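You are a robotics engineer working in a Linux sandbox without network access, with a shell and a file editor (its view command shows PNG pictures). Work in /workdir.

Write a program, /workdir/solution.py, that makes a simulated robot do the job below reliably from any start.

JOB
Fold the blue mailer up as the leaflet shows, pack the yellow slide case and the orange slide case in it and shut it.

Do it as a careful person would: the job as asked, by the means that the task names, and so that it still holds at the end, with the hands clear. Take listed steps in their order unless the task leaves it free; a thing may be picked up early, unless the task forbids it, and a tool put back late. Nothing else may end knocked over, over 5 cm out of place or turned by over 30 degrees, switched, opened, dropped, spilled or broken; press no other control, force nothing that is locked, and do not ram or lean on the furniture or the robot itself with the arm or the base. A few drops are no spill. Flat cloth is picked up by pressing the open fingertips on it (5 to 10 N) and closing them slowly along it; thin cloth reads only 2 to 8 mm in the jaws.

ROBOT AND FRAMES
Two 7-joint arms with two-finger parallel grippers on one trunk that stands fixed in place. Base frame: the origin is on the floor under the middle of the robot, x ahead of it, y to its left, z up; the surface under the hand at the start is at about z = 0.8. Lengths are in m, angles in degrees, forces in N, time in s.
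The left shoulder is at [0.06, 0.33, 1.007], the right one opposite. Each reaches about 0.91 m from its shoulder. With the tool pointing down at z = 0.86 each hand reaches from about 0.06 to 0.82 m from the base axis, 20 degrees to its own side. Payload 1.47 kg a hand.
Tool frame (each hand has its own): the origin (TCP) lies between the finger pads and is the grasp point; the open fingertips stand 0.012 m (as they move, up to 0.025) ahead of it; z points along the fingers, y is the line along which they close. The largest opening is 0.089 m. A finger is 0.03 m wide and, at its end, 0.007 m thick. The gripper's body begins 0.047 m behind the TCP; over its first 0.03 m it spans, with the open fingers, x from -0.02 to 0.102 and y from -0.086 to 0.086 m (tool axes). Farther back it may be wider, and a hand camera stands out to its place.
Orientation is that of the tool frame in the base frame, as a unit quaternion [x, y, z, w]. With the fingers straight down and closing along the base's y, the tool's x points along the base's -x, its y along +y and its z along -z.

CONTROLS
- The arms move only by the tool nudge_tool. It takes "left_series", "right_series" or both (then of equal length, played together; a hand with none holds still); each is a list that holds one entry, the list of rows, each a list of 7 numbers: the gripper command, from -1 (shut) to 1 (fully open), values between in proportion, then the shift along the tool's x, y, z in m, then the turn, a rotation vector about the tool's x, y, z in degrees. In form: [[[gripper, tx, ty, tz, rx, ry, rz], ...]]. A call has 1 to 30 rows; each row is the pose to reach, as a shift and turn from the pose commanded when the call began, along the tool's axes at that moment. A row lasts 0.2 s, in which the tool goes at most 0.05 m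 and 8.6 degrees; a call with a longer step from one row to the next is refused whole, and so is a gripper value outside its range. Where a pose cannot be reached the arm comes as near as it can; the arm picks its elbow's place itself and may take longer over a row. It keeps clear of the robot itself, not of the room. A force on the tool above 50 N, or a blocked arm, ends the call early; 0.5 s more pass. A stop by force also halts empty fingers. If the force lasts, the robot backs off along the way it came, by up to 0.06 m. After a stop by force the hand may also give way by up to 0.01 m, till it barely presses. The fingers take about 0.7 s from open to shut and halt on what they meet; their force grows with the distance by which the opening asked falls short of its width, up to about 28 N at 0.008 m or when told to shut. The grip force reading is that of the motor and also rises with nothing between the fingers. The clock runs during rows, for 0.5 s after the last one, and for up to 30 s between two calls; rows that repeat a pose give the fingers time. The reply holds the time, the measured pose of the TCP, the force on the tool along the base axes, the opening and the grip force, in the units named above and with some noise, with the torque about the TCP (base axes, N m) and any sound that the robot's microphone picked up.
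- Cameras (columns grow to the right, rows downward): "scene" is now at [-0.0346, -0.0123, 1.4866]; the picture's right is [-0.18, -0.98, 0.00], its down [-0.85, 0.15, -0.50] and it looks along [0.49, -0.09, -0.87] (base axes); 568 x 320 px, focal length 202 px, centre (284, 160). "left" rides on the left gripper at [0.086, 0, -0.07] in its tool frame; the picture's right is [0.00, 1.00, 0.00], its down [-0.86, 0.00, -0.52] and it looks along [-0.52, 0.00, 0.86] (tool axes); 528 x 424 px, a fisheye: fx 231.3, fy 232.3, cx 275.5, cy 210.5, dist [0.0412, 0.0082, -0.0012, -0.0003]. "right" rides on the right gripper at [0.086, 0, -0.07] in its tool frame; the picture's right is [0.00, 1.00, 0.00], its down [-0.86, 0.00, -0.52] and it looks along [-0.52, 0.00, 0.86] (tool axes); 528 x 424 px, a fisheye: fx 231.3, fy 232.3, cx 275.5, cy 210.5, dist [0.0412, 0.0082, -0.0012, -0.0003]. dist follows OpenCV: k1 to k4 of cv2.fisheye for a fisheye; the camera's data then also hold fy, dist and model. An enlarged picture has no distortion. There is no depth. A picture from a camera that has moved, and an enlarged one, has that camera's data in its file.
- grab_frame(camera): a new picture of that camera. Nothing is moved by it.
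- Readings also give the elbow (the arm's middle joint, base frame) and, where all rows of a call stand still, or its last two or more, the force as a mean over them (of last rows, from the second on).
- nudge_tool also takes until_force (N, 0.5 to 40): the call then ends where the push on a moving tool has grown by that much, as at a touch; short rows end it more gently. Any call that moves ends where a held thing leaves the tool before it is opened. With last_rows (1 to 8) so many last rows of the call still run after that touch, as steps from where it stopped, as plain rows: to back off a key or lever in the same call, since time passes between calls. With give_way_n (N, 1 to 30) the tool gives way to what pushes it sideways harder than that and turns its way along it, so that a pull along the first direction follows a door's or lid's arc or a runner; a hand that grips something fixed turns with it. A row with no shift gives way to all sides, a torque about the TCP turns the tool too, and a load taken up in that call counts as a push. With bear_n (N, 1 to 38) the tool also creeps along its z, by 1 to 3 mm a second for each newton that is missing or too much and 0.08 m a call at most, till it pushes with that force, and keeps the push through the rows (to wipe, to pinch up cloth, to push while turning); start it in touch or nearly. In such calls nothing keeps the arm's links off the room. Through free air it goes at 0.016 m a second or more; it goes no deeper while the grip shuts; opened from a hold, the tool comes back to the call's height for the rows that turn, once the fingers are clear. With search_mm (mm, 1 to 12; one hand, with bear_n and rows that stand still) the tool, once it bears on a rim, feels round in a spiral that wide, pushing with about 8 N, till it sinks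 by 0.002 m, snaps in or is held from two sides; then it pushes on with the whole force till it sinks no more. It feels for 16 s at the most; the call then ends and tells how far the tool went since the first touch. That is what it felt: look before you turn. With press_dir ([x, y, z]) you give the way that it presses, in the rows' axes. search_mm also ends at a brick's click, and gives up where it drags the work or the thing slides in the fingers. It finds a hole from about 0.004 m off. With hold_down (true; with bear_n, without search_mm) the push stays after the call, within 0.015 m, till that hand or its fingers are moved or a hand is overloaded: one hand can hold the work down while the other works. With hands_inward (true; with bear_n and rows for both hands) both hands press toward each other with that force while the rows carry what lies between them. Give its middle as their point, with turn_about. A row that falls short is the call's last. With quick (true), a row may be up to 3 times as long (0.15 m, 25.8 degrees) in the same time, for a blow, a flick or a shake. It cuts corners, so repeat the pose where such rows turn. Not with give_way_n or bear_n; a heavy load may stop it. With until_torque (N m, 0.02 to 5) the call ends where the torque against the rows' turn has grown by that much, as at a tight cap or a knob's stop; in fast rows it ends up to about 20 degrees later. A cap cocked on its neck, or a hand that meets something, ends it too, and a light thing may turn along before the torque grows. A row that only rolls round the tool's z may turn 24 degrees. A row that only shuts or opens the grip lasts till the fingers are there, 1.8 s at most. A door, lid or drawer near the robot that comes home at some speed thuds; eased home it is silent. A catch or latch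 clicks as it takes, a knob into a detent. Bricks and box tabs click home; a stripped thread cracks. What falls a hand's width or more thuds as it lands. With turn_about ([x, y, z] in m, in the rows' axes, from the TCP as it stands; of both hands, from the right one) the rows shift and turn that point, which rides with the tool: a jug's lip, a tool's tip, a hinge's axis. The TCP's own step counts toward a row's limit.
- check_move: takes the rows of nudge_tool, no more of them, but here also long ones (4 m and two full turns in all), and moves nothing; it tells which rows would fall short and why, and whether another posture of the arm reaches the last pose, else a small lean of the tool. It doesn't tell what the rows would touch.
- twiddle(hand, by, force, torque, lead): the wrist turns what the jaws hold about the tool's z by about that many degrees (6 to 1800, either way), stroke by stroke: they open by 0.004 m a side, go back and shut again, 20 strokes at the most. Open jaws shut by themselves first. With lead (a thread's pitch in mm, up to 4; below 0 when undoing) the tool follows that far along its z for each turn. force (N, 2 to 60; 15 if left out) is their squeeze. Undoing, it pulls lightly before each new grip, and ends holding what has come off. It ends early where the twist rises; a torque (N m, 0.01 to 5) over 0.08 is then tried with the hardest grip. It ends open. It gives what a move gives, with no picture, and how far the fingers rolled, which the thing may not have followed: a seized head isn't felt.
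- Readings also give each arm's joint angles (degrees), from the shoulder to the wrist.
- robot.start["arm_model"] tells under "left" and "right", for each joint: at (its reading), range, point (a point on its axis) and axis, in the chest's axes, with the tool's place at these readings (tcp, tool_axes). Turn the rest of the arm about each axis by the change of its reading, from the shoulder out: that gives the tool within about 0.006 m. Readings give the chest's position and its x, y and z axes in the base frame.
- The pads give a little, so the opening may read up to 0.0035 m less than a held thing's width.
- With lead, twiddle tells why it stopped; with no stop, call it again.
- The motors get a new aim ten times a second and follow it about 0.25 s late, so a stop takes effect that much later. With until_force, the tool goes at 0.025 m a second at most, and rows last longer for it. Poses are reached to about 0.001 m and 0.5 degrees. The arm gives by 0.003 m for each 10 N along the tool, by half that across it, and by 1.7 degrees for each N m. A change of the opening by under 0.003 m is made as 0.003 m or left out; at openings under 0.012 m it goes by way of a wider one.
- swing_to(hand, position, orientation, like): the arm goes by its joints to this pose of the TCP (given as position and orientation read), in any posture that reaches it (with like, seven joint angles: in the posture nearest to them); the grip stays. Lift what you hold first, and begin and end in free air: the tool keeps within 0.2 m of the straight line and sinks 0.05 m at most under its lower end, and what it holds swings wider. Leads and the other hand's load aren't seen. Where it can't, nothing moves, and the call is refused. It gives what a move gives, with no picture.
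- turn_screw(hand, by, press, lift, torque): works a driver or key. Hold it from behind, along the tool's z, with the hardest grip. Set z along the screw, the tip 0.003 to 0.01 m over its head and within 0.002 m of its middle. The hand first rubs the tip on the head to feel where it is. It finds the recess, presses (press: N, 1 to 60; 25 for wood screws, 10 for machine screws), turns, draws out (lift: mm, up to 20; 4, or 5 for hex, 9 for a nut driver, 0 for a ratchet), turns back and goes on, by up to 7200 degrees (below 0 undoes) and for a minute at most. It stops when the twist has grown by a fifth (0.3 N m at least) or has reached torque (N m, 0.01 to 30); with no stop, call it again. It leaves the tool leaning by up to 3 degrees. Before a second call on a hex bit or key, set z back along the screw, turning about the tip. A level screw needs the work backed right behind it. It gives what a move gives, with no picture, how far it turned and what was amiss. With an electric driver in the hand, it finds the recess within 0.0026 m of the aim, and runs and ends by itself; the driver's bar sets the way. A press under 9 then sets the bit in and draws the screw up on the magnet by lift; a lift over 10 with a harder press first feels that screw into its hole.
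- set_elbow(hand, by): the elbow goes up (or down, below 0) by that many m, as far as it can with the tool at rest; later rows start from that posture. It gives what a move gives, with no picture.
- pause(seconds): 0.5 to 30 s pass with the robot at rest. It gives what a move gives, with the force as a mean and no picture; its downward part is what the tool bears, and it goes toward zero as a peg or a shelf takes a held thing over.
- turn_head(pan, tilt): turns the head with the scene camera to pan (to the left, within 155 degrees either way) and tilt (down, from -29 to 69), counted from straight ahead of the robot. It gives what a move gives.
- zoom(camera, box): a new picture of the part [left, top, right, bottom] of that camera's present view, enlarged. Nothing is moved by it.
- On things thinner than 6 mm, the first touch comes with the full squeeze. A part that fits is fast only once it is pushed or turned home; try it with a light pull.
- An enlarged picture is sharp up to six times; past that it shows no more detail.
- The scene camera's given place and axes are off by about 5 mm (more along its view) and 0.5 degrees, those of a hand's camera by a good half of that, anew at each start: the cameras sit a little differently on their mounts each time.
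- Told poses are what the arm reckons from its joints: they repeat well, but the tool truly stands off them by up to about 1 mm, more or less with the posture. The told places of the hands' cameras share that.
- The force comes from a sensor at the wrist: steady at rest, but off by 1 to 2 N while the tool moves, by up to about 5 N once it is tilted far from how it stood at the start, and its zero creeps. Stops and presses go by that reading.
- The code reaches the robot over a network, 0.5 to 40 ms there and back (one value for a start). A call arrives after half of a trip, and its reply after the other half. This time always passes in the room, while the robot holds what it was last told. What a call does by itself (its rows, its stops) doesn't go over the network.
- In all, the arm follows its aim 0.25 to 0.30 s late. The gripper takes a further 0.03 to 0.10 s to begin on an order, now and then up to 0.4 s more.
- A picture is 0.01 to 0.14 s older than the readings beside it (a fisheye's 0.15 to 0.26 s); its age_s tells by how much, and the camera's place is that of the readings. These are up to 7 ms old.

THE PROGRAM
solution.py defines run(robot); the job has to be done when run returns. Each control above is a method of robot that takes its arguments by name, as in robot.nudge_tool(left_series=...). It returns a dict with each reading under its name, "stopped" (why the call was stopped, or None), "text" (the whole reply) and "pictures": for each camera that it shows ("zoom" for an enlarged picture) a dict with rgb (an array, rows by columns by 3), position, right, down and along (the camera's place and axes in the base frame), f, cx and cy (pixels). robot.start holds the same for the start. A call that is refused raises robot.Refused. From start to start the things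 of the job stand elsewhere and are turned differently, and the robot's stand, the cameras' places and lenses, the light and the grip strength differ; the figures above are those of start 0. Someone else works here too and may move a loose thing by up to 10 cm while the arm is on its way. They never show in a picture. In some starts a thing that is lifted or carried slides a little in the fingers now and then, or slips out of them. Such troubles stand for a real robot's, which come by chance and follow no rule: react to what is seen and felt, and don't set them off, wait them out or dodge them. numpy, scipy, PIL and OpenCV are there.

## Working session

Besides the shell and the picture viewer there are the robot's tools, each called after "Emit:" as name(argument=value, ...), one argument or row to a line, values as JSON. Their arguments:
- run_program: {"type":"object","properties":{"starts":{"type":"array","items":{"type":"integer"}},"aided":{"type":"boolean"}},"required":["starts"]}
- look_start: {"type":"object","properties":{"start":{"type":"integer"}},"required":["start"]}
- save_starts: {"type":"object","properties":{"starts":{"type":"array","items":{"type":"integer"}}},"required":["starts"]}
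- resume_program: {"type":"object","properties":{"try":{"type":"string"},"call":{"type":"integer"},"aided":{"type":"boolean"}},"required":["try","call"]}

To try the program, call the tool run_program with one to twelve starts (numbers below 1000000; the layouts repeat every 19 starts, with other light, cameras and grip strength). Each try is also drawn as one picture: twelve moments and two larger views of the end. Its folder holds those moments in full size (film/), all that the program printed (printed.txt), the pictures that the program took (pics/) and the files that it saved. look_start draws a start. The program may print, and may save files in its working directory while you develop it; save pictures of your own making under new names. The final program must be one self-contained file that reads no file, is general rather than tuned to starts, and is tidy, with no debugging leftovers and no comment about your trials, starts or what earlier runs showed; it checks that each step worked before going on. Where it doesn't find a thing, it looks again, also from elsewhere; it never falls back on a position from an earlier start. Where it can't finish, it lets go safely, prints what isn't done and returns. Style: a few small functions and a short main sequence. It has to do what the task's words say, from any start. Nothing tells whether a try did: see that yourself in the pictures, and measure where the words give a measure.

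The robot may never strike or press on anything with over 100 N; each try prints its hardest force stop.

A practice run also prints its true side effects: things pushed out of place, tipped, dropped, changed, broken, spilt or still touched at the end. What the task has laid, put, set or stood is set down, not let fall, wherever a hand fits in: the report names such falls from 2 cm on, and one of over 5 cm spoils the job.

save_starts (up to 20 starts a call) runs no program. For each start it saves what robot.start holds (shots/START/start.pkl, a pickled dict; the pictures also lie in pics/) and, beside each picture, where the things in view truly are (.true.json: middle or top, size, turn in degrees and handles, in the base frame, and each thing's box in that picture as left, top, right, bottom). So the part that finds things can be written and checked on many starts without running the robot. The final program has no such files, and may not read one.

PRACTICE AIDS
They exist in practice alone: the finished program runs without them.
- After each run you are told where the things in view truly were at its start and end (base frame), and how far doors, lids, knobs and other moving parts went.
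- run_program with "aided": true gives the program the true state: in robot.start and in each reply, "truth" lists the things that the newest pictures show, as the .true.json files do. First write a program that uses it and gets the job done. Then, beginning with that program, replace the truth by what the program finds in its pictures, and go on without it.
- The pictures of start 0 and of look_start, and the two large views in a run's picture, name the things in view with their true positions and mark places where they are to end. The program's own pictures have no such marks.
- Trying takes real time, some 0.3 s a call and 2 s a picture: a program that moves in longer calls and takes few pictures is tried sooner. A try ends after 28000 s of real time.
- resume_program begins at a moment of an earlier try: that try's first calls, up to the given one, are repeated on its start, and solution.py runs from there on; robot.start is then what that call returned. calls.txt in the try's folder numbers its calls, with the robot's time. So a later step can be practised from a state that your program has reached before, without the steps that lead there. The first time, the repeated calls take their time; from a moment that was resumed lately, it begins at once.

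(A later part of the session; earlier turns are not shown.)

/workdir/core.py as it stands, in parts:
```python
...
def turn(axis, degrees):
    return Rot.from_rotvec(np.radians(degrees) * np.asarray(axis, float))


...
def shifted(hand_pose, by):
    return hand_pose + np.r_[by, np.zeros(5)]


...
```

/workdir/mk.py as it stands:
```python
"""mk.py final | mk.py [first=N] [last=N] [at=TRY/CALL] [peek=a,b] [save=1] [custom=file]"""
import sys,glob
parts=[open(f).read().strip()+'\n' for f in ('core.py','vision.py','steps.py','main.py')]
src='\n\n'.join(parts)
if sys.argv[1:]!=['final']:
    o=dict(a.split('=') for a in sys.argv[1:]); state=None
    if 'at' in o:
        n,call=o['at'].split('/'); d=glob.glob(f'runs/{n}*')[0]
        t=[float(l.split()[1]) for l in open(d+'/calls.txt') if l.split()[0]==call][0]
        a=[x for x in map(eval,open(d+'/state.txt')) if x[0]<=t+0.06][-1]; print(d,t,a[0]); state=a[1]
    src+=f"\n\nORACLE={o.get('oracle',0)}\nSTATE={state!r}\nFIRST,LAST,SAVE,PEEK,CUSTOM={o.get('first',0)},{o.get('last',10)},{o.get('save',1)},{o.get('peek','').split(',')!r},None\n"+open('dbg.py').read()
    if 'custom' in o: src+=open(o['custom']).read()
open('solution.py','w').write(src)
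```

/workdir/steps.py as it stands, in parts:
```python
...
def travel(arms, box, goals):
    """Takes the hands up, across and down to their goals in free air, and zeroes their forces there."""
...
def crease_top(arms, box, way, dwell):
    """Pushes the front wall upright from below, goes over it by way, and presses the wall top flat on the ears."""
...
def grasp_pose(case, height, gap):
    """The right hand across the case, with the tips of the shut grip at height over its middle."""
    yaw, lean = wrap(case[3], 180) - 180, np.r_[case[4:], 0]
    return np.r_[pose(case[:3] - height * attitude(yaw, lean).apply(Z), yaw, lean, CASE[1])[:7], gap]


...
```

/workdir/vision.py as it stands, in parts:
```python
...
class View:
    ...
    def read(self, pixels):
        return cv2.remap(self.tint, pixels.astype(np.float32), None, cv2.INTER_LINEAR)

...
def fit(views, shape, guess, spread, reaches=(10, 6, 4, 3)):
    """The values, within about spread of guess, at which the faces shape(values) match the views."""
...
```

```bash
cd /workdir && cat steps.py main.py
```

```text
# ---------------------------------------------------------------- moves that the steps share

def travel(arms, box, goals):
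    """Takes the hands up, across and down to their goals in free air, and zeroes their forces there."""
    above = {hand: shifted(goal, Z * max(0, box.place[2] + TRAVEL_HEIGHT - goal[2])) for hand, goal in goals.items()}
    free = arms.move({hand: [shifted(arms.aim[hand], Z * max(0, top[2] - arms.aim[hand][2])), top]
                      for hand, top in above.items()}, rest=1)
    for hand in goals:
        if free and len(goals) == 2:
            arms.raise_elbow(hand, above[hand])
        if (abs(arms.measured(hand) - arms.aim[hand]) > (2, 2, 2, 0.8, 0.8, 0.8, 1, 1)).any():
            arms.aim[hand] = arms.measured(hand)
    if not (free and arms.move({hand: [above[hand], goal] for hand, goal in goals.items()}, 30, rest=1)):
        raise Unfinished('a hand is blocked on its way')
    arms.zero.update({hand: np.array(arms.reply[hand + '_force']) for hand in goals})


def lookout(box, hand, y, yaw=270):
    """From here the hand's camera looks along the mailer, or across it with a yaw of 180."""
    return box.pose((0, y, 110), yaw * SIDE[hand])


def inspect(arms, box, hand, y, expected, yaw=270):
    """Surveys the mailer from two places above y, after creases were folded to about the expected angles."""
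    box.angles.update(expected)
    for higher in (0, 110):
        views = []
        for aside in (0 * X, 70 * box.way(X if yaw == 270 else -Y)):
            travel(arms, box, {hand: shifted(lookout(box, hand, y, yaw), aside + higher * Z)})
            views += look(arms, 'blue', [hand])
        if survey(box, views, *expected):
            return
    raise Unfinished('the mailer is not to be seen')


def ease_off(arms, hand):
    arms.move({hand: [shifted(arms.measured(hand), 8 * Z)]}, 5)


def hold(arms, box, hand, y, lean, force, watch):
    """Pins the mailer down at y with shut fingers, while the other hand looks on from above watch."""
    def at(height):
        return box.pose((0, y, height + 6 * np.sin(np.radians(lean))), 180 * SIDE[hand], lean * SIDE[hand] * Y)
    for _ in range(3):
        travel(arms, box, {hand: at(110), OTHER[hand]: lookout(box, OTHER[hand], watch)})
        if not survey(box, look(arms, 'blue', [OTHER[hand]])):
            inspect(arms, box, OTHER[hand], watch, {})
        travel(arms, box, {hand: at(6)})
        arms.press(hand, force)
        if survey(box, look(arms, 'blue', [OTHER[hand]])) and np.linalg.norm(arms.position(hand) - at(3)[:3]) < 15:
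            return
        ease_off(arms, hand)
    raise Unfinished('the mailer does not stay under the holding hand')


def pry(arms, box, hand, yaw, hinge, flat, length):
    """Bends a flat panel up by the friction of a pad on its edge, so that the edge stays off the board."""
    def at(angle, inward, height):
        along, normal = swing(flat, Z, angle)
        return box.pose(hinge + (length - inward) * along + 1.5 * normal + height * Z, yaw, 5 * flat, 45, flat)
    outward = box.way(flat)
    travel(arms, box, {hand: at(0, -7, 8)})
    for _ in range(2):
        arms.move({hand: [at(0, -7, -2.5)]}, 4)
        floor, push = min(2, arms.position(hand)[2] - at(0, -7, 0)[2]) - 1.2, 5.5
        arms.move({hand: [at(0, push, floor)]}, 3)
        while arms.force(hand) @ outward < 13 and push < 13:
            push += min(4, (14.5 - arms.force(hand) @ outward) / 1.6)
            arms.move({hand: [at(0, push, floor)]}, 3)
        arms.move({hand: [at(angle, push, floor) for angle in np.linspace(4, 48, 7)]})
        caught = arms.force(hand) @ outward > 3
        arms.move({hand: [shifted(arms.aim[hand], 10 * outward), at(24, -7, 0), at(0, -7, 6)]}, 8)
        if caught:
            return


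def fold(arms, box, name, y, watch, peak, dwell, wanted):
    """With the left hand, folds a flat panel over to peak, till it springs back to no less than wanted."""
    _, flat, crease, corners = PANELS[name]
    hinge, length = crease * flat + (0, y, 1.5), max(np.array(corners) @ flat[:2]) - crease
    yaw = 270 if flat[0] else 180

    def at(angle):
        along, normal = swing(flat, Z, angle)
        lean, edge = np.interp(angle, (80, 150), (5, 25)), hinge + length * along + 1.5 * normal
        if angle < 84:
            margin = np.interp(angle, (50, 84), (5, 0))
            point = edge - min(8 + margin, edge[2] - 1) * Z - margin * flat
        else:
            point = edge - 8 * along + 6 * max(0, np.sin(np.radians(angle + lean - 180))) * normal
        return box.pose(point, yaw, lean * flat, 45, flat)
    for _ in range(7):
        start = max(12, box.angles[name] - 25)
        if box.angles[name] > 25:
            travel(arms, box, {'left': shifted(at(start), 7 * box.way(flat))})
            peak, dwell = peak + 5, dwell * 1.5
        else:
            pry(arms, box, 'left', yaw, hinge, flat, length)
        arms.move({'left': [at(angle) for angle in np.linspace(start, peak, int((peak - start) / 9))]}, 10)
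        arms.settle('left', 17)
        bent = np.linalg.norm(arms.force('left')) > 1.8
        arms.robot.pause(seconds=min(dwell, 30) if bent else 0.5)
        arms.move({'left': [at(angle) for angle in np.linspace(peak - 10, 0.4 * peak, 6)]})
        inspect(arms, box, 'left', watch, {name: wanted + 5 if bent else 15})
        if box.angles[name] >= wanted:
            return
    if box.angles[name] < wanted - 12:
        raise Unfinished(f'the {name} does not stay folded')


# ---------------------------------------------------------------- the blank

def find_blank(arms, box):
    """Finds the blank, feels its height, and learns from its outline how the hand cameras sit."""
    def shape(values):
        arms.mount['left'][:], arms.mount['right'][:] = values[4:10], values[10:]
        return mailer_faces(values[:4], {})
    spread = np.r_[10, 10, 10, 3, np.tile(np.repeat((3, 0.3), 3), 2)]
    for attempt in range(3):
        views = look(arms, 'blue', arms.mount)
        place, share = search(views, mailer_faces(np.zeros(4), {}), box.place[2], range(-30, 31, 3))
        if share < 0.7:
            travel(arms, box, {h: box.pose((-60, SIDE[h] * (200 + 100 * attempt), 300), 0, gap=45) for h in OTHER})
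            continue
        box.place, views = place, views[:2]
        for yaw in (90, 180, 270):
            travel(arms, box, {h: box.pose((0, 60 + 170 * SIDE[h], 110), yaw * SIDE[h], gap=45) for h in OTHER})
            views += look(arms, 'blue')
        values = fit(views, shape, np.r_[place, np.zeros(12)], spread, (20, 12, 6, 3))
        if min(agreement([view], shape(values)) for view in views[2:]) < ENOUGH_EDGE_POINTS:
            continue
        box.place = values[:4]
        travel(arms, box, {'right': box.pose((0, -40, 13), -270)})
        if arms.shift('right', -22 * Z, 1.5, until_force=3):
            continue
        values[2], spread[2] = arms.position('right')[2] - tip_length(0) - 3, 0
        values[4:] = 0
        values = fit(views, shape, values, spread, (14, 8, 4, 3))
        shape(values)
        box.place = values[:4]
        board = box.at(grid(np.s_[-132:133:264, -200:300:5, 0:1]))
        arms.cast.update({hand: view.cast(board) for hand, view in zip(OTHER, views[-2:])})
        return
    raise Unfinished('the blank is not to be found')


def make_room(arms, box):
    """Draws the blank away from a case that lies where a finger has to go."""
    for _ in range(2):
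        inspect(arms, box, 'right', -110, {})
        views = look(arms, 'yellow', ['right']) + look(arms, 'orange', ['right'])
        if all(view.share(box.at(grid(np.s_[-25:26:2, -202:-177:2, 18:19]))) < 0.03 for view in views):
            return
        hold(arms, box, 'right', -40, 30, 8, 150)
        arms.shift('right', box.way(26 * Y), 5)
        box.place[:3] += box.way(21 * Y)
        ease_off(arms, 'right')


def fold_sides(arms, box):
    hold(arms, box, 'right', -40, 35, 32, 90)
    for end in ENDS:
        fold(arms, box, end + ' side', 30, 50, 149, 12, 82)


def fold_ear(arms, box, hand, name):
    """Leads shut fingers round the crease of an ear, which stands on its edge."""
    sign, flat = ENDS[name.split()[0]], PANELS[name][1]

    def at(angle):
        along, normal = swing(flat, -sign * X, angle)
        finger = max(abs(normal[:2]) @ (6, 15), abs(normal[:2]) @ (12.5, 8))
        return box.pose((77.5 * sign, 0, 10) + 74 * flat + 34 * along + (1.5 + finger) * normal, 270 * SIDE[hand])
    start, peak = box.angles[name] - 25, 150 if box.angles[name] < 40 else 162
    travel(arms, box, {hand: at(start)})
    arms.move({hand: [at(angle) for angle in np.linspace(start + 10, peak, 16)]})
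    arms.robot.pause(seconds=4)
    arms.move({hand: [at(angle) for angle in np.linspace(peak - 15, 55, 5)]})


def fold_ears(arms, box, hand, part):
    for _ in range(4):
        ears = [name for name in PANELS if part in name and box.angles[name] < 70]
        if not ears:
            return
        for name in ears:
            fold_ear(arms, box, hand, name)
        inspect(arms, box, hand, 50 * SIDE[hand], dict.fromkeys(ears, 85))
    raise Unfinished(f'a {part} does not stay in')


def turn_ears_in(arms, box):
    box.angles.update({name: -17 for name in PANELS if name.endswith(' ear')})
    fold_ears(arms, box, 'left', 'back ear')
    ease_off(arms, 'right')
    hold(arms, box, 'left', 48, 35, 32, -80)
    fold_ears(arms, box, 'right', 'front ear')


# ---------------------------------------------------------------- the front wall

LOCKED = {'near side': 89, 'far side': 89, 'near front ear': 89.5, 'far front ear': 89.5,
          'front wall': 89.5, 'wall top': 82, 'inner wall': 97}


def front_pose(box, y, z, lean, gap=0, pad=None):
    """The right hand on the mailer's middle line, its wrist leant toward the front."""
    return box.pose((0, y, z), -180, -lean * Y, gap, pad)


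def raise_front(arms, box):
    """Lifts the front wall by the edge of the inner wall, so that a finger gets under it."""
    def at(wall, knee, inward=6.2):
        _, y, z = (0, -76.5, 1.5) + 48 * swing(-Y, Z, wall)[0] + 47.5 * swing(-Y, Z, wall + knee)[0]
        return front_pose(box, y + inward, max(z - 9, 2.7), 22, 45, -Y)
    arc = ((0, 10), (4, 17), (9, 22), (16, 27), (25, 30), (35, 34), (45, 37), (55, 38))
    for _ in range(5):
        pry(arms, box, 'right', -180, np.array([0, -121.5, 1.5]), -Y, 50.5)
        arms.move({'right': [at(0, 10, -4)] + [at(*angles) for angles in arc]}, 8)
        arms.move({'right': [front_pose(box, y, z, 22, 45, -Y) for y, z in ((-150, 60), (-165, 90))]}, 15)
        inspect(arms, box, 'right', -120, {'front wall': 28, 'inner wall': 15})
        if box.angles['front wall'] > 18:
            return
    raise Unfinished('the front wall does not come up')


def crease_top(arms, box, way, dwell):
    """Pushes the front wall upright from below, goes over it by way, and presses the wall top flat on the ears."""
    travel(arms, box, {'right': front_pose(box, -172, 12, 35)})
    arms.move({'right': [front_pose(box, y, z, 35) for y, z in ((-125, 14), (-105, 28), (-85, 38))]}, 8)
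    arms.move({'right': [front_pose(box, *point) for point in way]}, 3)
    for z in (40, 36, 32, 28):
        arms.move({'right': [front_pose(box, way[-1][0], z, 0)]}, 3, rest=4)
        if arms.position('right')[2] < front_pose(box, 0, 48.3, 0)[2]:
            break
    arms.robot.pause(seconds=dwell)


def roll_pose(box, angle, lean, gap=None, along=28):
    """The right hand astride the front wall, its inner finger on the inner wall, which is rolled over by angle."""
    down, normal = swing(-Y, Z, 90 + angle)
    across, up = swing(Y, Z, lean)[0], swing(Y, Z, lean + 90)[0]
    finger = max(0, -6 * across @ normal, -(12.5 * across + 8 * up) @ normal)
    _, y, z = (0, -76.5, 46.5) + 6.5 * swing(-Y, Z, 90 + angle / 2)[0] + along * down + (1.5 + finger) * normal
    return front_pose(box, y, z, lean, (y + 78) / across[1] if gap is None else gap, Y)


def pinch_pose(box, gap, depth, lean=12):
    """The right hand leant inward, its outer pad reaching depth down past the front wall's upper edge."""
    _, y, z = (0, -78, 47) - depth * swing(Z, Y, lean)[0]
    return np.r_[front_pose(box, y, z, -lean, max(gap, (-68.5 - y) / np.cos(np.radians(lean))), -Y)[:7], gap]


def straddle_front(arms, box, again):
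    """Creases the wall top and gets astride it. Once the inner wall has been bent, the way over the top is lower."""
    if again:
        crease_top(arms, box, ((-82, 46, 35), (-78, 51, 35), (-72, 53, 22), (-67, 52, 8), (-65, 46, 0)), 20)
        travel(arms, box, {'right': shifted(roll_pose(box, 90, 25), box.way(-35 * Y))})
    else:
        crease_top(arms, box, ((-83, 60, 35), (-75, 66, 25), (-66, 64, 12), (-66, 57, 0), (-68, 50, 0), (-69, 45, 0)), 4)
        opening = ((80, 0, 0, 9), (80, 0, 64, 14), (80, 25, 64, 22))
        arms.move({'right': [roll_pose(box, *stage) for stage in opening]}, 4, rest=2)


def roll_front(arms, box):
    """Rolls the inner wall in; a low, slanting pinch lifts its tabs over the base, and they drop into their slots."""
    arms.move({'right': [roll_pose(box, *stage) for stage in ((90, 25), (110, 20), (130, 12), (145, 5))]}, 3)
    for _ in range(4):
        for stage in ((33, 28), (27, 29), (21, 28), (14, 27), (7, 26)):
            arms.move({'right': [pinch_pose(box, *stage)]}, 3, rest=1)
        if arms.gap('right') < 16:
            break
    for stage in ((12, 30), (16, 33), (20, 33)):
        arms.move({'right': [pinch_pose(box, *stage)]}, 3, rest=1)
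    arms.move({'right': [front_pose(box, -70, z, 0, 40) for z in (22, 60)]}, 10)


def fold_front(arms, box):
    raise_front(arms, box)
    arms.clicks = 0
    for attempt in range(3):
        straddle_front(arms, box, attempt > 0)
        roll_front(arms, box)
        box.angles.update(LOCKED)
        inspect(arms, box, 'right', -30, {'front wall': 89}, 180)
        if box.angles['front wall'] > 70:
            break
    else:
        raise Unfinished('the tabs are not in their slots')
    box.angles.update(LOCKED)
    for z in (42, 37, 32):
        arms.move({'right': [front_pose(box, -69, 60, 0)]}, 20)
        arms.move({'right': [front_pose(box, -69, z, 0)]}, 3, rest=2)
        if arms.clicks >= 2:
            break


# ---------------------------------------------------------------- the lid

def crease_lid(arms, box):
    """Folds the wings square, and the tuck only half way: its spring is what keeps the lid shut."""
    ease_off(arms, 'left')
    hold(arms, box, 'right', 168, 30, 32, 290)
    for end in ENDS:
        fold(arms, box, end + ' wing', 226, 260, 176, 6, 90)
    fold(arms, box, 'tuck', 0, 260, 92, 0.5, 33)


def raise_back(arms, box):
    """Wedges a slanting finger under the lid and pushes lid and back wall upright."""
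    def at(y, z):
        return box.pose((0, y, z), 180, 45 * Y)
    for _ in range(3):
        ease_off(arms, 'right')
        hold(arms, box, 'right', -25, 12, 20, 200)
        travel(arms, box, {'left': at(315, 6)})
        arms.move({'left': [at(278, 5), at(268, 10), at(254, 13)]}, 6)
        wedge = [(67.5, -24.5) + 187 * swing(Y, Z, angle)[0][1:] for angle in (20, 30, 40, 50)]
        push = [(76.5, 1.5) + radius * swing(Y, Z, angle)[0][1:] for radius, angle in ((130, 58), (100, 75), (85, 90))]
        arms.move({'left': [at(*point) for point in wedge + push]}, 12)
        arms.robot.pause(seconds=4)
        arms.move({'left': [at(120, 70), at(200, 55)]}, 15)
        ease_off(arms, 'right')
        inspect(arms, box, 'right', 10, {'back wall': 45}, 180)
        if box.angles['back wall'] > 30:
            return
        arms.move({'left': [at(330, 30)]})
    raise Unfinished('the back wall does not come up')


def lid_pose(box, opening, wall=90):
    """The left hand astride the lid's crease: one finger behind the back wall, one on the lid, open by opening."""
    lean = min(45, opening + 13)
    (along, normal), across = swing(Y, Z, 180 - opening), swing(-Y, Z, lean)[0]
    point = (0, 76.5, 1.5) + 45.5 * swing(Y, Z, wall)[0] + 52 * along + (1.5 + max(0, -6 * across @ normal)) * normal
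    return box.pose(point, 180, lean * Y, max(55, (point[1] - 78) / across[1]), -Y)


def fence_pose(box, y, z, lean=0):
    """The right hand with the narrow sides of its fingers toward the mailer, their corners at y, z."""
    return box.pose((0, y, z) - 15 * swing(Y, Z, lean)[0], -270, -lean * Y, 40)


def lower_lid(arms, box, dwell):
    """The left hand lowers the lid; the right one braces the front wall, then leads the tuck in behind it."""
    travel(arms, box, {'right': fence_pose(box, -88, 40, 40)})
    arms.move({'right': [fence_pose(box, -78.5, 40, 40)], 'left': [lid_pose(box, 135, 45)]}, 10, rest=2)
    stages = ((115, 62), (100, 78), (88, 88), (70,), (55,), (40,), (30,), (22,))
    arms.move({'left': [lid_pose(box, *stage) for stage in stages]}, 6)
    arms.move({'right': [fence_pose(box, *point) for point in ((-95, 42, 40), (-106, 60, 20), (-102, 76))]}, 10)
    arc = [(-57, 89.5) + 36.5 * swing(-Y, -Z, angle - 22)[0][1:] for angle in (45, 60, 75, 90, 100)]
    arms.move({'right': [fence_pose(box, *point) for point in arc]}, 3)
    arms.move({'right': [fence_pose(box, -66, 51)], 'left': [lid_pose(box, 16), lid_pose(box, 10)]}, 2)
    arms.move({'right': [fence_pose(box, -90, 55)]}, 4)
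    arms.move({'left': [lid_pose(box, 4), lid_pose(box, -2)]}, 2)
    arms.robot.pause(seconds=dwell)
    arms.move({'left': [shifted(arms.aim['left'], box.way(way)) for way in ((0, 8, 10), (0, 120, 40))]}, 8)


def shut(arms, box):
    for dwell in (8, 16, 30):
        inspect(arms, box, 'right', -30, {}, 180)
        lower_lid(arms, box, dwell)
        travel(arms, box, {'right': lookout(box, 'right', -30, 180)})
        if look(arms, 'orange', ['right'])[0].share(box.at(grid(np.s_[-50:51:4, -50:1:4, 21:22]))) > 0.1:
            box.angles.update({'back wall': 60, 'lid': 50})
            continue
        box.angles.update({'back wall': 87, 'tuck': 87})
        inspect(arms, box, 'right', 0, {'lid': 93}, 180)
        if box.angles['lid'] > 87:
            return
    raise Unfinished('the lid does not stay shut')


# ---------------------------------------------------------------- the slide cases

def grasp_pose(case, height, gap):
    """The right hand across the case, with the tips of the shut grip at height over its middle."""
    yaw, lean = wrap(case[3], 180) - 180, np.r_[case[4:], 0]
    return np.r_[pose(case[:3] - height * attitude(yaw, lean).apply(Z), yaw, lean, CASE[1])[:7], gap]


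def fit_case(views, guess):
    """The case's pose near guess, lying flat or propped on an edge, or None if the last view does not bear it out."""
    spread = np.array([10, 10, 8, 8, 10, 10])
    x, y, _, yaw, *_ = flat = fit(views, case_faces, np.r_[guess, 0, 0], spread, (14, 8, 5, 3))
    propped = [fit(views, case_faces, np.r_[x, y, guess[2], yaw, turn(Z, yaw + side).apply(20 * X)[:2]], spread, (5, 4, 3))
               for side in range(0, 360, 90)]
    case = max([flat] + propped, key=lambda case: agreement(views, case_faces(case)) - np.hypot(*case[4:]) / 2)
    return case if agreement(views[-1:], case_faces(case)) > 30 else None


def find_case(arms, box, colour):
    """Looks for a slide case from one place after another, and measures it from two sides."""
    for attempt, (x, y) in enumerate(((0, -250), (0, -150), (-40, -380), (60, -280), (-60, -200), (0, -60))):
        travel(arms, box, {'right': box.pose((x, y, 170), -180, gap=72)})
        views = look(arms, colour, ['right'])
        spot, share = search(views, case_faces(np.zeros(6)), box.place[2] + 14, range(0, 180, 6))
        if share > 0.45:
            guess = spot - (0, 0, 7, 0)
            travel(arms, box, {'right': shifted(grasp_pose(np.r_[guess, 0, 0], 70, 72), attempt % 3 * (25 * Z - 25 * X))})
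            case = fit_case(views + look(arms, colour, ['right']), guess)
            if case is not None:
                return case
    raise Unfinished(f'the {colour} slide case is not to be found')


def holds_case(arms):
    return abs(arms.gap('right') - CASE[1]) < 6 and arms.reply['right_grip_force'] > 8


def pick(arms, box, case):
    """Takes the case by the upper half of its sides, which leaves room for the fingers in the mailer."""
    arms.move({'right': [grasp_pose(case, 45, 72), grasp_pose(case, 16, 72)]}, 15)
    if arms.move({'right': [grasp_pose(case, -1, 72)]}, 5, until_force=8):
        arms.move({'right': [grasp_pose(case, -1, 47)]}, rest=3)
    if not holds_case(arms):
        arms.move({'right': [np.r_[arms.aim['right'][:7], 72]]}, rest=2)
        return False
    level = np.r_[case[:2], box.place[2] + 75, case[3], 0, 0]
    arms.move({'right': [grasp_pose(case, 15, 47), grasp_pose(level, -1, 47)]}, 12)
    return holds_case(arms)


def place(arms, box, colour, y):
    """Carries the case just over the front wall and sets it down at y; tells whether it came all the way."""
    def at(y, z, gap=47):
        return np.r_[box.pose((x, y, z), -180, gap=CASE[1])[:7], gap]
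    x = 0
    arms.move({'right': [at(-125, 74)]}, 25)
    if not holds_case(arms):
        return False
    held, share = search(look(arms, colour, ['right']), case_faces(np.zeros(6)), box.place[2] + 81, box.place[3:])
    off_centre = box.local(held[:3])[0]
    if share > 0.45 and 6 < abs(off_centre) < 55:
        x = -off_centre
    arms.move({'right': [at(-125, 74), at(-24, 74)]}, 25)
    if y > 0:
        arms.move({'right': [at(-20, 35), at(y, 25)]}, 12)
    if holds_case(arms):
        arms.move({'right': [at(y, 9.5)]}, 5, until_force=8)
    arrived = holds_case(arms)
    arms.move({'right': [np.r_[arms.aim['right'][:7], 60]]}, rest=3)
    arms.shift('right', 25 * Z, 10)
    return arrived


def lies_packed(arms, box, colour, y):
    """Whether the case lies flat at y in the mailer, clear of where the wings and the tuck go."""
    guess = np.r_[box.at((0, y, 12)), box.place[3]]
    travel(arms, box, {'right': lookout(box, 'right', 0, 180)})
    case = fit_case(look(arms, colour, ['right']), guess)
    return case is not None and (abs(box.local(np.vstack(case_faces(case))) - (0, y, 0)) < (63, 36, 30)).all()


def pack(arms, box, colour, y):
    for _ in range(6):
        inspect(arms, box, 'right', 0, {}, 180)
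        case = find_case(arms, box, colour)
        if pick(arms, box, case) and place(arms, box, colour, y) and lies_packed(arms, box, colour, y):
            return
    raise Unfinished(f'the {colour} slide case does not lie flat in the mailer')


def withdraw(arms, box):
    """Sets down a case that is still held, and takes the hands clear."""
    if holds_case(arms):
        arms.shift('right', Z * (box.place[2] - arms.aim['right'][2]), 5, until_force=6)
    arms.move({hand: [np.r_[arms.measured(hand)[:7], arms.gap(hand) + 8]] for hand in OTHER}, rest=2)
    arms.move({hand: [shifted(arms.aim[hand], (0, 0, 40)), shifted(arms.aim[hand], (0, 50 * SIDE[hand], 90))]
               for hand in OTHER}, 20)
# ---------------------------------------------------------------- the job

STEPS = [('find the blank', find_blank),
         ('make room for the fingers', make_room),
         ('fold the sides up', fold_sides),
         ('turn the ears in', turn_ears_in),
         ('roll and lock the front wall', fold_front),
         ('fold the wings and the tuck', crease_lid),
         ('raise the back wall', raise_back),
         ('pack the yellow slide case', lambda arms, box: pack(arms, box, 'yellow', 41)),
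         ('pack the orange slide case', lambda arms, box: pack(arms, box, 'orange', -24)),
         ('shut the lid', shut)]


def run(robot):
    arms, box = Arms(robot), Box()
    for number, (_, step) in enumerate(STEPS):
        try:
            step(arms, box)
        except (Unfinished, robot.Refused) as reason:
            print(f'Stopped: {reason}. Not done:', ', '.join(title for title, _ in STEPS[number:]))
            break
    withdraw(arms, box)
```

```bash
cd /workdir && awk 'length>120 {print FILENAME": "FNR": "length}' core.py vision.py steps.py main.py; python - <<'E'
import re
s=open('steps.py').read()
s=s.replace("""        crease_top(arms, box, ((-83, 60, 35), (-75, 66, 25), (-66, 64, 12), (-66, 57, 0), (-68, 50, 0), (-69, 45, 0)), 4)
""","""        over = ((-83, 60, 35), (-75, 66, 25), (-66, 64, 12), (-66, 57, 0), (-68, 50, 0), (-69, 45, 0))
        crease_top(arms, box, over, 4)
""")
s=s.replace("""    propped = [fit(views, case_faces, np.r_[x, y, guess[2], yaw, turn(Z, yaw + side).apply(20 * X)[:2]], spread, (5, 4, 3))
               for side in range(0, 360, 90)]
""","""    leans = [turn(Z, yaw + side).apply(20 * X)[:2] for side in range(0, 360, 90)]
    propped = [fit(views, case_faces, np.r_[x, y, guess[2], yaw, lean], spread, (5, 4, 3)) for lean in leans]
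""")
s=s.replace("""            guess = spot - (0, 0, 7, 0)
            travel(arms, box, {'right': shifted(grasp_pose(np.r_[guess, 0, 0], 70, 72), attempt % 3 * (25 * Z - 25 * X))})
""","""            guess, aside = spot - (0, 0, 7, 0), attempt % 3 * 25 * (Z - X)
            travel(arms, box, {'right': shifted(grasp_pose(np.r_[guess, 0, 0], 70, 72), aside)})
""")
s=s.replace("if box.angles['lid'] > 87:","if box.angles['lid'] > 85:")
open('steps.py','w').write(s)
E
awk 'length>120 {print FILENAME": "FNR": "length}' core.py vision.py steps.py main.py; python mk.py final; python -m pyflakes solution.py 2>&1 | head; python -c "import ast;ast.parse(open('solution.py').read())"; wc solution.py
```

```text
steps.py: 260: 121
steps.py: 387: 123
steps.py: 401: 122
python3.13: No module named pyflakes
  893  5573 42936 solution.py
```

Emit:
run_program(
  starts=[111,112,113,114,115,116,117,118,119,120,121,122],
  aided=false,
)

```text
start 111: the program ran to its end; ended at 617 s after 335 calls; force stops 0; side effects: none; picture: runs/047_start111/film.png
truly, at the start (base frame, m): blue mailer middle [0.372, 0.158, 0.816], turned -1.0 degrees; yellow slide case middle [0.3, -0.1, 0.824], turned -1.0 degrees; blue mailer inside top [0.372, 0.16, 0.818], turned -1.0 degrees; orange slide case middle [0.436, -0.101, 0.824], turned -1.0 degrees; blue mailer inner wall middle [0.37, 0.007, 0.816], turned to 0.0 degrees (shut 90.0, open 0.0); blue mailer back wall middle [0.373, 0.257, 0.816], turned to -0.0 degrees (shut 90.0, open 0.0); blue mailer left back ear middle [0.274, 0.258, 0.816], turned to 0.0 degrees (shut 90.0, open 0.0); blue mailer left side middle [0.272, 0.159, 0.816], turned to 0.0 degrees (shut 90.0, open 0.0); blue mailer wall top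 middle [0.37, 0.033, 0.816], turned to 0.0 degrees (shut 90.0, open 0.0); packing board middle [0.372, 0.185, 0.807], turned -91.0 degrees; blue mailer front wall middle [0.37, 0.059, 0.816], turned to -0.0 degrees (shut 90.0, open 0.0); blue mailer lid middle [0.374, 0.351, 0.816], turned to 0.0 degrees (shut 90.0, open 0.0); blue mailer right back ear middle [0.472, 0.255, 0.816], turned to 0.0 degrees (shut 90.0, open 0.0); blue mailer right side middle [0.471, 0.157, 0.816], turned to 0.0 degrees (shut 90.0, open 0.0); blue mailer right front ear middle [0.469, 0.055, 0.816], turned to -0.0 degrees (shut 90.0, open 0.0); blue mailer left lid wing middle [0.285, 0.355, 0.816], turned to 0.0 degrees (shut 90.0, open 0.0)
truly, at the end (base frame, m): blue mailer middle [0.372, 0.16, 0.816], turned -1.0 degrees; blue mailer inside top [0.372, 0.161, 0.818], turned -1.0 degrees; blue mailer wall top middle [0.37, 0.086, 0.862], turned to 81.3 degrees (shut 90.0, open 0.0); blue mailer front wall middle [0.37, 0.083, 0.839], turned to 89.4 degrees (shut 90.0, open 0.0); blue mailer inner wall middle [0.37, 0.09, 0.84], turned to 97.7 degrees (shut 90.0, open 0.0); blue mailer lid flap middle [0.37, 0.095, 0.839], turned to 85.3 degrees (shut 90.0, open 0.0); blue mailer lid middle [0.372, 0.167, 0.859], turned to 94.4 degrees (shut 90.0, open 0.0); blue mailer back wall middle [0.374, 0.237, 0.839], turned to 87.4 degrees (shut 90.0, open 0.0); blue mailer left back ear middle [0.323, 0.235, 0.839], turned to 89.4 degrees (shut 90.0, open 0.0); blue mailer right back ear middle [0.425, 0.232, 0.839], turned to 89.4 degrees (shut 90.0, open 0.0); blue mailer right lid wing middle [0.441, 0.163, 0.842], turned to 101.0 degrees (shut 90.0, open 0.0); blue mailer left lid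 wing middle [0.303, 0.166, 0.842], turned to 101.6 degrees (shut 90.0, open 0.0); blue mailer right side middle [0.448, 0.158, 0.839], turned to 90.2 degrees (shut 90.0, open 0.0); blue mailer left side middle [0.295, 0.162, 0.839], turned to 89.8 degrees (shut 90.0, open 0.0); packing board middle [0.372, 0.185, 0.807], turned -91.0 degrees; mailer leaflet middle [0.63, 0.195, 0.933], turned -90.0 degrees
truly, parts that move: blue mailer inner wall turns from 90 (shut) to 0 (open) degrees: 0 at the start, 0 to 109.9 on the way, 97.7 at the end; blue mailer back wall turns from 90 (shut) to 0 (open) degrees: -0 at the start, -0 to 90.5 on the way, 87.4 at the end; blue mailer left back ear turns from 90 (shut) to 0 (open) degrees: 0 at the start, -25.2 to 146.4 on the way, 89.4 at the end; blue mailer left side turns from 90 (shut) to 0 (open) degrees: 0 at the start, 0 to 145.1 on the way, 89.8 at the end; blue mailer wall top turns from 90 (shut) to 0 (open) degrees: 0 at the start, 0 to 97.9 on the way, 81.3 at the end; blue mailer front wall turns from 90 (shut) to 0 (open) degrees: -0 at the start, -0 to 90.7 on the way, 89.4 at the end; blue mailer lid turns from 90 (shut) to 0 (open) degrees: 0 at the start, -0.6 to 94.4 on the way, 94.4 at the end; blue mailer right back ear turns from 90 (shut) to 0 (open) degrees: 0 at the start, -17.1 to 147.9 on the way, 89.4 at the end

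start 112: the program ran to its end; ended at 638 s after 341 calls; force stops 0; side effects: none; picture: runs/047_start112/film.png
truly, at the start (base frame, m): blue mailer middle [0.319, 0.107, 0.816], turned 0.0 degrees; yellow slide case middle [0.249, -0.151, 0.824], turned 0.0 degrees; blue mailer inside top [0.319, 0.109, 0.818], turned 0.0 degrees; orange slide case middle [0.352, -0.202, 0.824], turned 96.0 degrees; blue mailer right side middle [0.418, 0.107, 0.816], turned to 0.0 degrees (shut 90.0, open 0.0); packing board middle [0.319, 0.134, 0.807], turned -90.0 degrees; blue mailer right back ear middle [0.418, 0.205, 0.816], turned to 0.0 degrees (shut 90.0, open 0.0); blue mailer back wall middle [0.319, 0.206, 0.816], turned to -0.0 degrees (shut 90.0, open 0.0); mailer leaflet middle [0.58, 0.145, 0.933], turned -90.0 degrees; blue mailer front wall middle [0.318, 0.008, 0.816], turned to -0.0 degrees (shut 90.0, open 0.0); blue mailer right front ear middle [0.417, 0.005, 0.816], turned to -0.0 degrees (shut 90.0, open 0.0); blue mailer left side middle [0.219, 0.108, 0.816], turned to 0.0 degrees (shut 90.0, open 0.0); blue mailer wall top middle [0.318, -0.018, 0.816], turned to 0.0 degrees (shut 90.0, open 0.0); blue mailer left back ear middle [0.22, 0.206, 0.816], turned to 0.0 degrees (shut 90.0, open 0.0); blue mailer right lid wing middle [0.408, 0.303, 0.816], turned to 0.0 degrees (shut 90.0, open 0.0); blue mailer lid middle [0.319, 0.3, 0.816], turned to 0.0 degrees (shut 90.0, open 0.0)
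truly, at the end (base frame, m): blue mailer middle [0.319, 0.107, 0.816], turned -1.0 degrees; blue mailer inside top [0.319, 0.109, 0.818], turned -1.0 degrees; blue mailer wall top middle [0.318, 0.034, 0.862], turned to 81.0 degrees (shut 90.0, open 0.0); blue mailer lid flap middle [0.318, 0.042, 0.843], turned to 86.7 degrees (shut 90.0, open 0.0); blue mailer front wall middle [0.318, 0.03, 0.839], turned to 89.4 degrees (shut 90.0, open 0.0); blue mailer inner wall middle [0.318, 0.038, 0.84], turned to 98.0 degrees (shut 90.0, open 0.0); blue mailer lid middle [0.319, 0.114, 0.861], turned to 92.8 degrees (shut 90.0, open 0.0); blue mailer back wall middle [0.32, 0.185, 0.839], turned to 87.2 degrees (shut 90.0, open 0.0); blue mailer left back ear middle [0.268, 0.181, 0.839], turned to 89.4 degrees (shut 90.0, open 0.0); blue mailer right back ear middle [0.371, 0.18, 0.839], turned to 89.4 degrees (shut 90.0, open 0.0); blue mailer right lid wing middle [0.388, 0.111, 0.845], turned to 100.2 degrees (shut 90.0, open 0.0); blue mailer left lid wing middle [0.248, 0.112, 0.844], turned to 92.4 degrees (shut 90.0, open 0.0); blue mailer right side middle [0.396, 0.106, 0.839], turned to 89.1 degrees (shut 90.0, open 0.0); blue mailer left side middle [0.242, 0.108, 0.839], turned to 89.1 degrees (shut 90.0, open 0.0); packing board middle [0.319, 0.134, 0.807], turned -90.0 degrees; mailer leaflet middle [0.58, 0.145, 0.933], turned -90.0 degrees
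truly, parts that move: blue mailer right side turns from 90 (shut) to 0 (open) degrees: 0 at the start, 0 to 140.7 on the way, 89.1 at the end; blue mailer right back ear turns from 90 (shut) to 0 (open) degrees: 0 at the start, -13.1 to 146.4 on the way, 89.4 at the end; blue mailer back wall turns from 90 (shut) to 0 (open) degrees: -0 at the start, -0 to 90.5 on the way, 87.2 at the end; blue mailer front wall turns from 90 (shut) to 0 (open) degrees: -0 at the start, -0 to 90.7 on the way, 89.4 at the end; blue mailer right front ear turns from 90 (shut) to 0 (open) degrees: -0 at the start, -13.1 to 146.9 on the way, 89.6 at the end; blue mailer left side turns from 90 (shut) to 0 (open) degrees: 0 at the start, 0 to 144.2 on the way, 89.1 at the end; blue mailer wall top turns from 90 (shut) to 0 (open) degrees: 0 at the start, 0 to 98.3 on the way, 81 at the end; blue mailer left back ear turns from 90 (shut) to 0 (open) degrees: 0 at the start, -22.9 to 147.3 on the way, 89.4 at the end

start 113: the program ran to its end; ended at 658 s after 346 calls; force stops 0; side effects: none; picture: runs/047_start113/film.png
truly, at the start (base frame, m): blue mailer middle [0.48, 0.168, 0.816], turned 0.0 degrees; yellow slide case middle [0.425, -0.156, 0.82], turned -180.0 degrees; blue mailer inside top [0.48, 0.17, 0.818], turned 0.0 degrees; orange slide case middle [0.542, -0.073, 0.824], turned 58.0 degrees; blue mailer left back ear middle [0.381, 0.267, 0.816], turned to 0.0 degrees (shut 90.0, open 0.0); blue mailer left side middle [0.381, 0.168, 0.816], turned to 0.0 degrees (shut 90.0, open 0.0); blue mailer back wall middle [0.48, 0.268, 0.816], turned to -0.0 degrees (shut 90.0, open 0.0); packing board middle [0.48, 0.195, 0.807], turned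 -90.0 degrees; blue mailer left lid wing middle [0.391, 0.365, 0.816], turned to 0.0 degrees (shut 90.0, open 0.0); blue mailer lid middle [0.48, 0.362, 0.816], turned to 0.0 degrees (shut 90.0, open 0.0); blue mailer left front ear middle [0.381, 0.067, 0.816], turned to -0.0 degrees (shut 90.0, open 0.0); blue mailer right back ear middle [0.579, 0.267, 0.816], turned to 0.0 degrees (shut 90.0, open 0.0); blue mailer front wall middle [0.48, 0.069, 0.816], turned to -0.0 degrees (shut 90.0, open 0.0); blue mailer right side middle [0.579, 0.169, 0.816], turned to 0.0 degrees (shut 90.0, open 0.0); blue mailer inner wall middle [0.48, 0.018, 0.816], turned to 0.0 degrees (shut 90.0, open 0.0); blue mailer right lid wing middle [0.569, 0.365, 0.816], turned to 0.0 degrees (shut 90.0, open 0.0)
truly, at the end (base frame, m): blue mailer middle [0.48, 0.168, 0.816], turned 0.0 degrees; blue mailer inside top [0.48, 0.169, 0.818], turned 0.0 degrees; blue mailer wall top middle [0.48, 0.094, 0.862], turned to 80.2 degrees (shut 90.0, open 0.0); blue mailer front wall middle [0.48, 0.091, 0.839], turned to 89.4 degrees (shut 90.0, open 0.0); blue mailer inner wall middle [0.48, 0.098, 0.84], turned to 98.8 degrees (shut 90.0, open 0.0); blue mailer lid flap middle [0.48, 0.102, 0.839], turned to 85.3 degrees (shut 90.0, open 0.0); blue mailer lid middle [0.48, 0.175, 0.859], turned to 94.3 degrees (shut 90.0, open 0.0); blue mailer back wall middle [0.479, 0.245, 0.839], turned to 87.4 degrees (shut 90.0, open 0.0); blue mailer right back ear middle [0.53, 0.242, 0.839], turned to 89.4 degrees (shut 90.0, open 0.0); blue mailer left back ear middle [0.428, 0.241, 0.839], turned to 89.4 degrees (shut 90.0, open 0.0); blue mailer left lid wing middle [0.411, 0.172, 0.842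], turned to 99.7 degrees (shut 90.0, open 0.0); blue mailer right lid wing middle [0.548, 0.173, 0.842], turned to 101.5 degrees (shut 90.0, open 0.0); blue mailer left side middle [0.403, 0.167, 0.839], turned to 89.6 degrees (shut 90.0, open 0.0); blue mailer right side middle [0.557, 0.168, 0.839], turned to 89.4 degrees (shut 90.0, open 0.0); packing board middle [0.48, 0.196, 0.807], turned -90.0 degrees; mailer leaflet middle [0.738, 0.195, 0.933], turned -90.0 degrees
truly, parts that move: blue mailer left back ear turns from 90 (shut) to 0 (open) degrees: 0 at the start, -20.3 to 149.7 on the way, 89.4 at the end; blue mailer left side turns from 90 (shut) to 0 (open) degrees: 0 at the start, 0 to 143.2 on the way, 89.6 at the end; blue mailer back wall turns from 90 (shut) to 0 (open) degrees: -0 at the start, -0 to 90.6 on the way, 87.4 at the end; blue mailer left lid wing turns from 90 (shut) to 0 (open) degrees: 0 at the start, 0 to 168.8 on the way, 99.7 at the end; blue mailer lid turns from 90 (shut) to 0 (open) degrees: 0 at the start, -0.1 to 94.3 on the way, 94.3 at the end; blue mailer left front ear turns from 90 (shut) to 0 (open) degrees: -0 at the start, -20.4 to 146.6 on the way, 89.6 at the end; blue mailer right back ear turns from 90 (shut) to 0 (open) degrees: 0 at the start, -21.2 to 145.6 on the way, 89.4 at the end; blue mailer front wall turns from 90 (shut) to 0 (open) degrees: -0 at the start, -0 to 90.7 on the way, 89.4 at the end

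start 114: the program ran to its end; ended at 659 s after 352 calls; force stops 0; side effects: none; picture: runs/047_start114/film.png
truly, at the start (base frame, m): blue mailer middle [0.33, 0.018, 0.816], turned 0.0 degrees; yellow slide case middle [0.262, -0.24, 0.824], turned 0.0 degrees; blue mailer inside top [0.33, 0.02, 0.818], turned 0.0 degrees; orange slide case middle [0.395, -0.299, 0.823], turned 24.0 degrees; booklet middle [0.55, -0.41, 0.803], turned -97.0 degrees; booklet middle [0.55, -0.41, 0.801], turned -86.0 degrees; blue mailer inner wall middle [0.33, -0.132, 0.816], turned to 0.0 degrees (shut 90.0, open 0.0); packing board middle [0.33, 0.045, 0.807], turned -90.0 degrees; blue mailer back wall middle [0.33, 0.118, 0.816], turned to -0.0 degrees (shut 90.0, open 0.0); blue mailer left side middle [0.231, 0.018, 0.816], turned to -0.0 degrees (shut 90.0, open 0.0); blue mailer right side middle [0.429, 0.018, 0.816], turned to -0.0 degrees (shut 90.0, open 0.0); blue mailer front wall middle [0.33, -0.081, 0.816], turned to -0.0 degrees (shut 90.0, open 0.0); blue mailer wall top middle [0.33, -0.107, 0.816], turned to 0.0 degrees (shut 90.0, open 0.0); blue mailer left back ear middle [0.231, 0.117, 0.816], turned to 0.0 degrees (shut 90.0, open 0.0); blue mailer right back ear middle [0.429, 0.117, 0.816], turned to 0.0 degrees (shut 90.0, open 0.0); blue mailer left front ear middle [0.231, -0.083, 0.816], turned to -0.0 degrees (shut 90.0, open 0.0)
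truly, at the end (base frame, m): blue mailer middle [0.327, 0.012, 0.816], turned 0.0 degrees; blue mailer inside top [0.327, 0.014, 0.818], turned 0.0 degrees; blue mailer wall top middle [0.327, -0.061, 0.862], turned to 81.0 degrees (shut 90.0, open 0.0); blue mailer lid flap middle [0.327, -0.053, 0.842], turned to 86.9 degrees (shut 90.0, open 0.0); blue mailer front wall middle [0.327, -0.064, 0.839], turned to 89.4 degrees (shut 90.0, open 0.0); blue mailer inner wall middle [0.327, -0.057, 0.84], turned to 98.0 degrees (shut 90.0, open 0.0); blue mailer lid middle [0.327, 0.019, 0.861], turned to 92.8 degrees (shut 90.0, open 0.0); blue mailer back wall middle [0.327, 0.09, 0.839], turned to 87.7 degrees (shut 90.0, open 0.0); blue mailer right back ear middle [0.378, 0.086, 0.839], turned to 89.4 degrees (shut 90.0, open 0.0); blue mailer left back ear middle [0.276, 0.086, 0.839], turned to 89.4 degrees (shut 90.0, open 0.0); blue mailer left lid wing middle [0.259, 0.016, 0.844], turned to 102.2 degrees (shut 90.0, open 0.0); blue mailer right lid wing middle [0.396, 0.017, 0.844], turned to 98.9 degrees (shut 90.0, open 0.0); blue mailer right side middle [0.404, 0.013, 0.839], turned to 89.2 degrees (shut 90.0, open 0.0); blue mailer left side middle [0.25, 0.012, 0.839], turned to 89.2 degrees (shut 90.0, open 0.0); packing board middle [0.33, 0.045, 0.807], turned -90.0 degrees; mailer leaflet middle [0.58, 0.045, 0.933], turned -90.0 degrees
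truly, parts that move: blue mailer inner wall turns from 90 (shut) to 0 (open) degrees: 0 at the start, 0 to 111.1 on the way, 98 at the end; blue mailer back wall turns from 90 (shut) to 0 (open) degrees: -0 at the start, -0.1 to 90.5 on the way, 87.7 at the end; blue mailer left side turns from 90 (shut) to 0 (open) degrees: -0 at the start, -0 to 145.4 on the way, 89.2 at the end; blue mailer right side turns from 90 (shut) to 0 (open) degrees: -0 at the start, -0 to 142.9 on the way, 89.2 at the end; blue mailer front wall turns from 90 (shut) to 0 (open) degrees: -0 at the start, -0 to 90.7 on the way, 89.4 at the end; blue mailer wall top turns from 90 (shut) to 0 (open) degrees: 0 at the start, 0 to 98.3 on the way, 81 at the end; blue mailer left back ear turns from 90 (shut) to 0 (open) degrees: 0 at the start, -26.1 to 148.4 on the way, 89.4 at the end; blue mailer right back ear turns from 90 (shut) to 0 (open) degrees: 0 at the start, -19.3 to 148.6 on the way, 89.4 at the end

start 115: the program ran to its end; ended at 647 s after 371 calls; force stops 0; side effects: none; picture: runs/047_start115/film.png
truly, at the start (base frame, m): blue mailer middle [0.317, 0.115, 0.816], turned 0.0 degrees; yellow slide case middle [0.235, -0.147, 0.824], turned -84.0 degrees; blue mailer inside top [0.317, 0.117, 0.818], turned 0.0 degrees; orange slide case middle [0.385, -0.133, 0.824], turned -15.0 degrees; mailer leaflet middle [0.58, 0.145, 0.933], turned -90.0 degrees; blue mailer right back ear middle [0.415, 0.214, 0.816], turned to 0.0 degrees (shut 90.0, open 0.0); blue mailer right side middle [0.416, 0.116, 0.816], turned to 0.0 degrees (shut 90.0, open 0.0); blue mailer back wall middle [0.316, 0.215, 0.816], turned to -0.0 degrees (shut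 90.0, open 0.0); blue mailer right lid wing middle [0.405, 0.312, 0.816], turned to 0.0 degrees (shut 90.0, open 0.0); packing board middle [0.317, 0.142, 0.807], turned -90.0 degrees; blue mailer lid middle [0.316, 0.309, 0.816], turned to 0.0 degrees (shut 90.0, open 0.0); blue mailer right front ear middle [0.416, 0.014, 0.816], turned to -0.0 degrees (shut 90.0, open 0.0); blue mailer left back ear middle [0.217, 0.214, 0.816], turned to 0.0 degrees (shut 90.0, open 0.0); blue mailer front wall middle [0.317, 0.016, 0.816], turned to -0.0 degrees (shut 90.0, open 0.0); blue mailer left side middle [0.217, 0.115, 0.816], turned to 0.0 degrees (shut 90.0, open 0.0); blue mailer left lid wing middle [0.227, 0.311, 0.816], turned to 0.0 degrees (shut 90.0, open 0.0)
truly, at the end (base frame, m): blue mailer middle [0.316, 0.12, 0.816], turned 0.0 degrees; yellow slide case middle [0.235, -0.147, 0.824], turned -84.0 degrees; blue mailer inside top [0.316, 0.122, 0.818], turned 0.0 degrees; orange slide case middle [0.385, -0.132, 0.824], turned -15.0 degrees; blue mailer right back ear middle [0.368, 0.196, 0.839], turned to 84.6 degrees (shut 90.0, open 0.0); blue mailer left back ear middle [0.265, 0.195, 0.839], turned to 85.7 degrees (shut 90.0, open 0.0); blue mailer back wall middle [0.316, 0.219, 0.816], turned to -0.0 degrees (shut 90.0, open 0.0); blue mailer lid middle [0.316, 0.313, 0.816], turned to 0.0 degrees (shut 90.0, open 0.0); packing board middle [0.317, 0.142, 0.807], turned -90.0 degrees; blue mailer right side middle [0.393, 0.12, 0.839], turned to 88.7 degrees (shut 90.0, open 0.0); blue mailer left side middle [0.24, 0.12, 0.839], turned to 89.8 degrees (shut 90.0, open 0.0); blue mailer right lid wing middle [0.405, 0.316, 0.817], turned to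 0.1 degrees (shut 90.0, open 0.0); blue mailer left lid wing middle [0.227, 0.316, 0.817], turned to 0.1 degrees (shut 90.0, open 0.0); blue mailer wall top middle [0.317, 0.046, 0.862], turned to 81.1 degrees (shut 90.0, open 0.0); blue mailer inner wall middle [0.317, 0.05, 0.84], turned to 97.8 degrees (shut 90.0, open 0.0); blue mailer front wall middle [0.317, 0.043, 0.839], turned to 89.4 degrees (shut 90.0, open 0.0)
truly, parts that move: blue mailer right back ear turns from 90 (shut) to 0 (open) degrees: 0 at the start, -25.3 to 147.6 on the way, 84.6 at the end; blue mailer right side turns from 90 (shut) to 0 (open) degrees: 0 at the start, 0 to 145.1 on the way, 88.7 at the end; blue mailer back wall turns from 90 (shut) to 0 (open) degrees: -0 at the start, -0 to 0.7 on the way, -0 at the end; blue mailer right lid wing turns from 90 (shut) to 0 (open) degrees: 0 at the start, 0 to 0.1 on the way, 0.1 at the end; blue mailer lid turns from 90 (shut) to 0 (open) degrees: 0 at the start, -0.5 to 0 on the way, 0 at the end; blue mailer right front ear turns from 90 (shut) to 0 (open) degrees: -0 at the start, -25.3 to 147.6 on the way, 90.9 at the end; blue mailer left back ear turns from 90 (shut) to 0 (open) degrees: 0 at the start, -41.3 to 149.7 on the way, 85.7 at the end; blue mailer front wall turns from 90 (shut) to 0 (open) degrees: -0 at the start, -0 to 90.6 on the way, 89.4 at the end
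Stopped: the near wing does not stay folded. Not done: fold the wings and the tuck, raise the back wall, pack the yellow slide case, pack the orange slide case, shut the lid

start 116: the program ran to its end; ended at 663 s after 348 calls; force stops 0; side effects: none; picture: runs/047_start116/film.png
truly, at the start (base frame, m): blue mailer middle [0.473, 0.167, 0.816], turned 0.0 degrees; yellow slide case middle [0.421, -0.11, 0.824], turned -92.0 degrees; blue mailer inside top [0.473, 0.168, 0.818], turned 0.0 degrees; orange slide case middle [0.537, -0.156, 0.822], turned 51.0 degrees; blue mailer inner wall middle [0.474, 0.016, 0.816], turned to 0.0 degrees (shut 90.0, open 0.0); blue mailer left front ear middle [0.374, 0.064, 0.816], turned to -0.0 degrees (shut 90.0, open 0.0); blue mailer wall top middle [0.474, 0.041, 0.816], turned to 0.0 degrees (shut 90.0, open 0.0); blue mailer front wall middle [0.473, 0.067, 0.816], turned to -0.0 degrees (shut 90.0, open 0.0); blue mailer left side middle [0.374, 0.166, 0.816], turned to 0.0 degrees (shut 90.0, open 0.0); blue mailer left back ear middle [0.373, 0.265, 0.816], turned to 0.0 degrees (shut 90.0, open 0.0); blue mailer back wall middle [0.472, 0.266, 0.816], turned to -0.0 degrees (shut 90.0, open 0.0); blue mailer right front ear middle [0.572, 0.065, 0.816], turned to -0.0 degrees (shut 90.0, open 0.0); packing board middle [0.473, 0.193, 0.807], turned -90.0 degrees; blue mailer left lid wing middle [0.382, 0.362, 0.816], turned to 0.0 degrees (shut 90.0, open 0.0); blue mailer lid middle [0.472, 0.36, 0.816], turned to 0.0 degrees (shut 90.0, open 0.0); blue mailer right side middle [0.572, 0.167, 0.816], turned to 0.0 degrees (shut 90.0, open 0.0)
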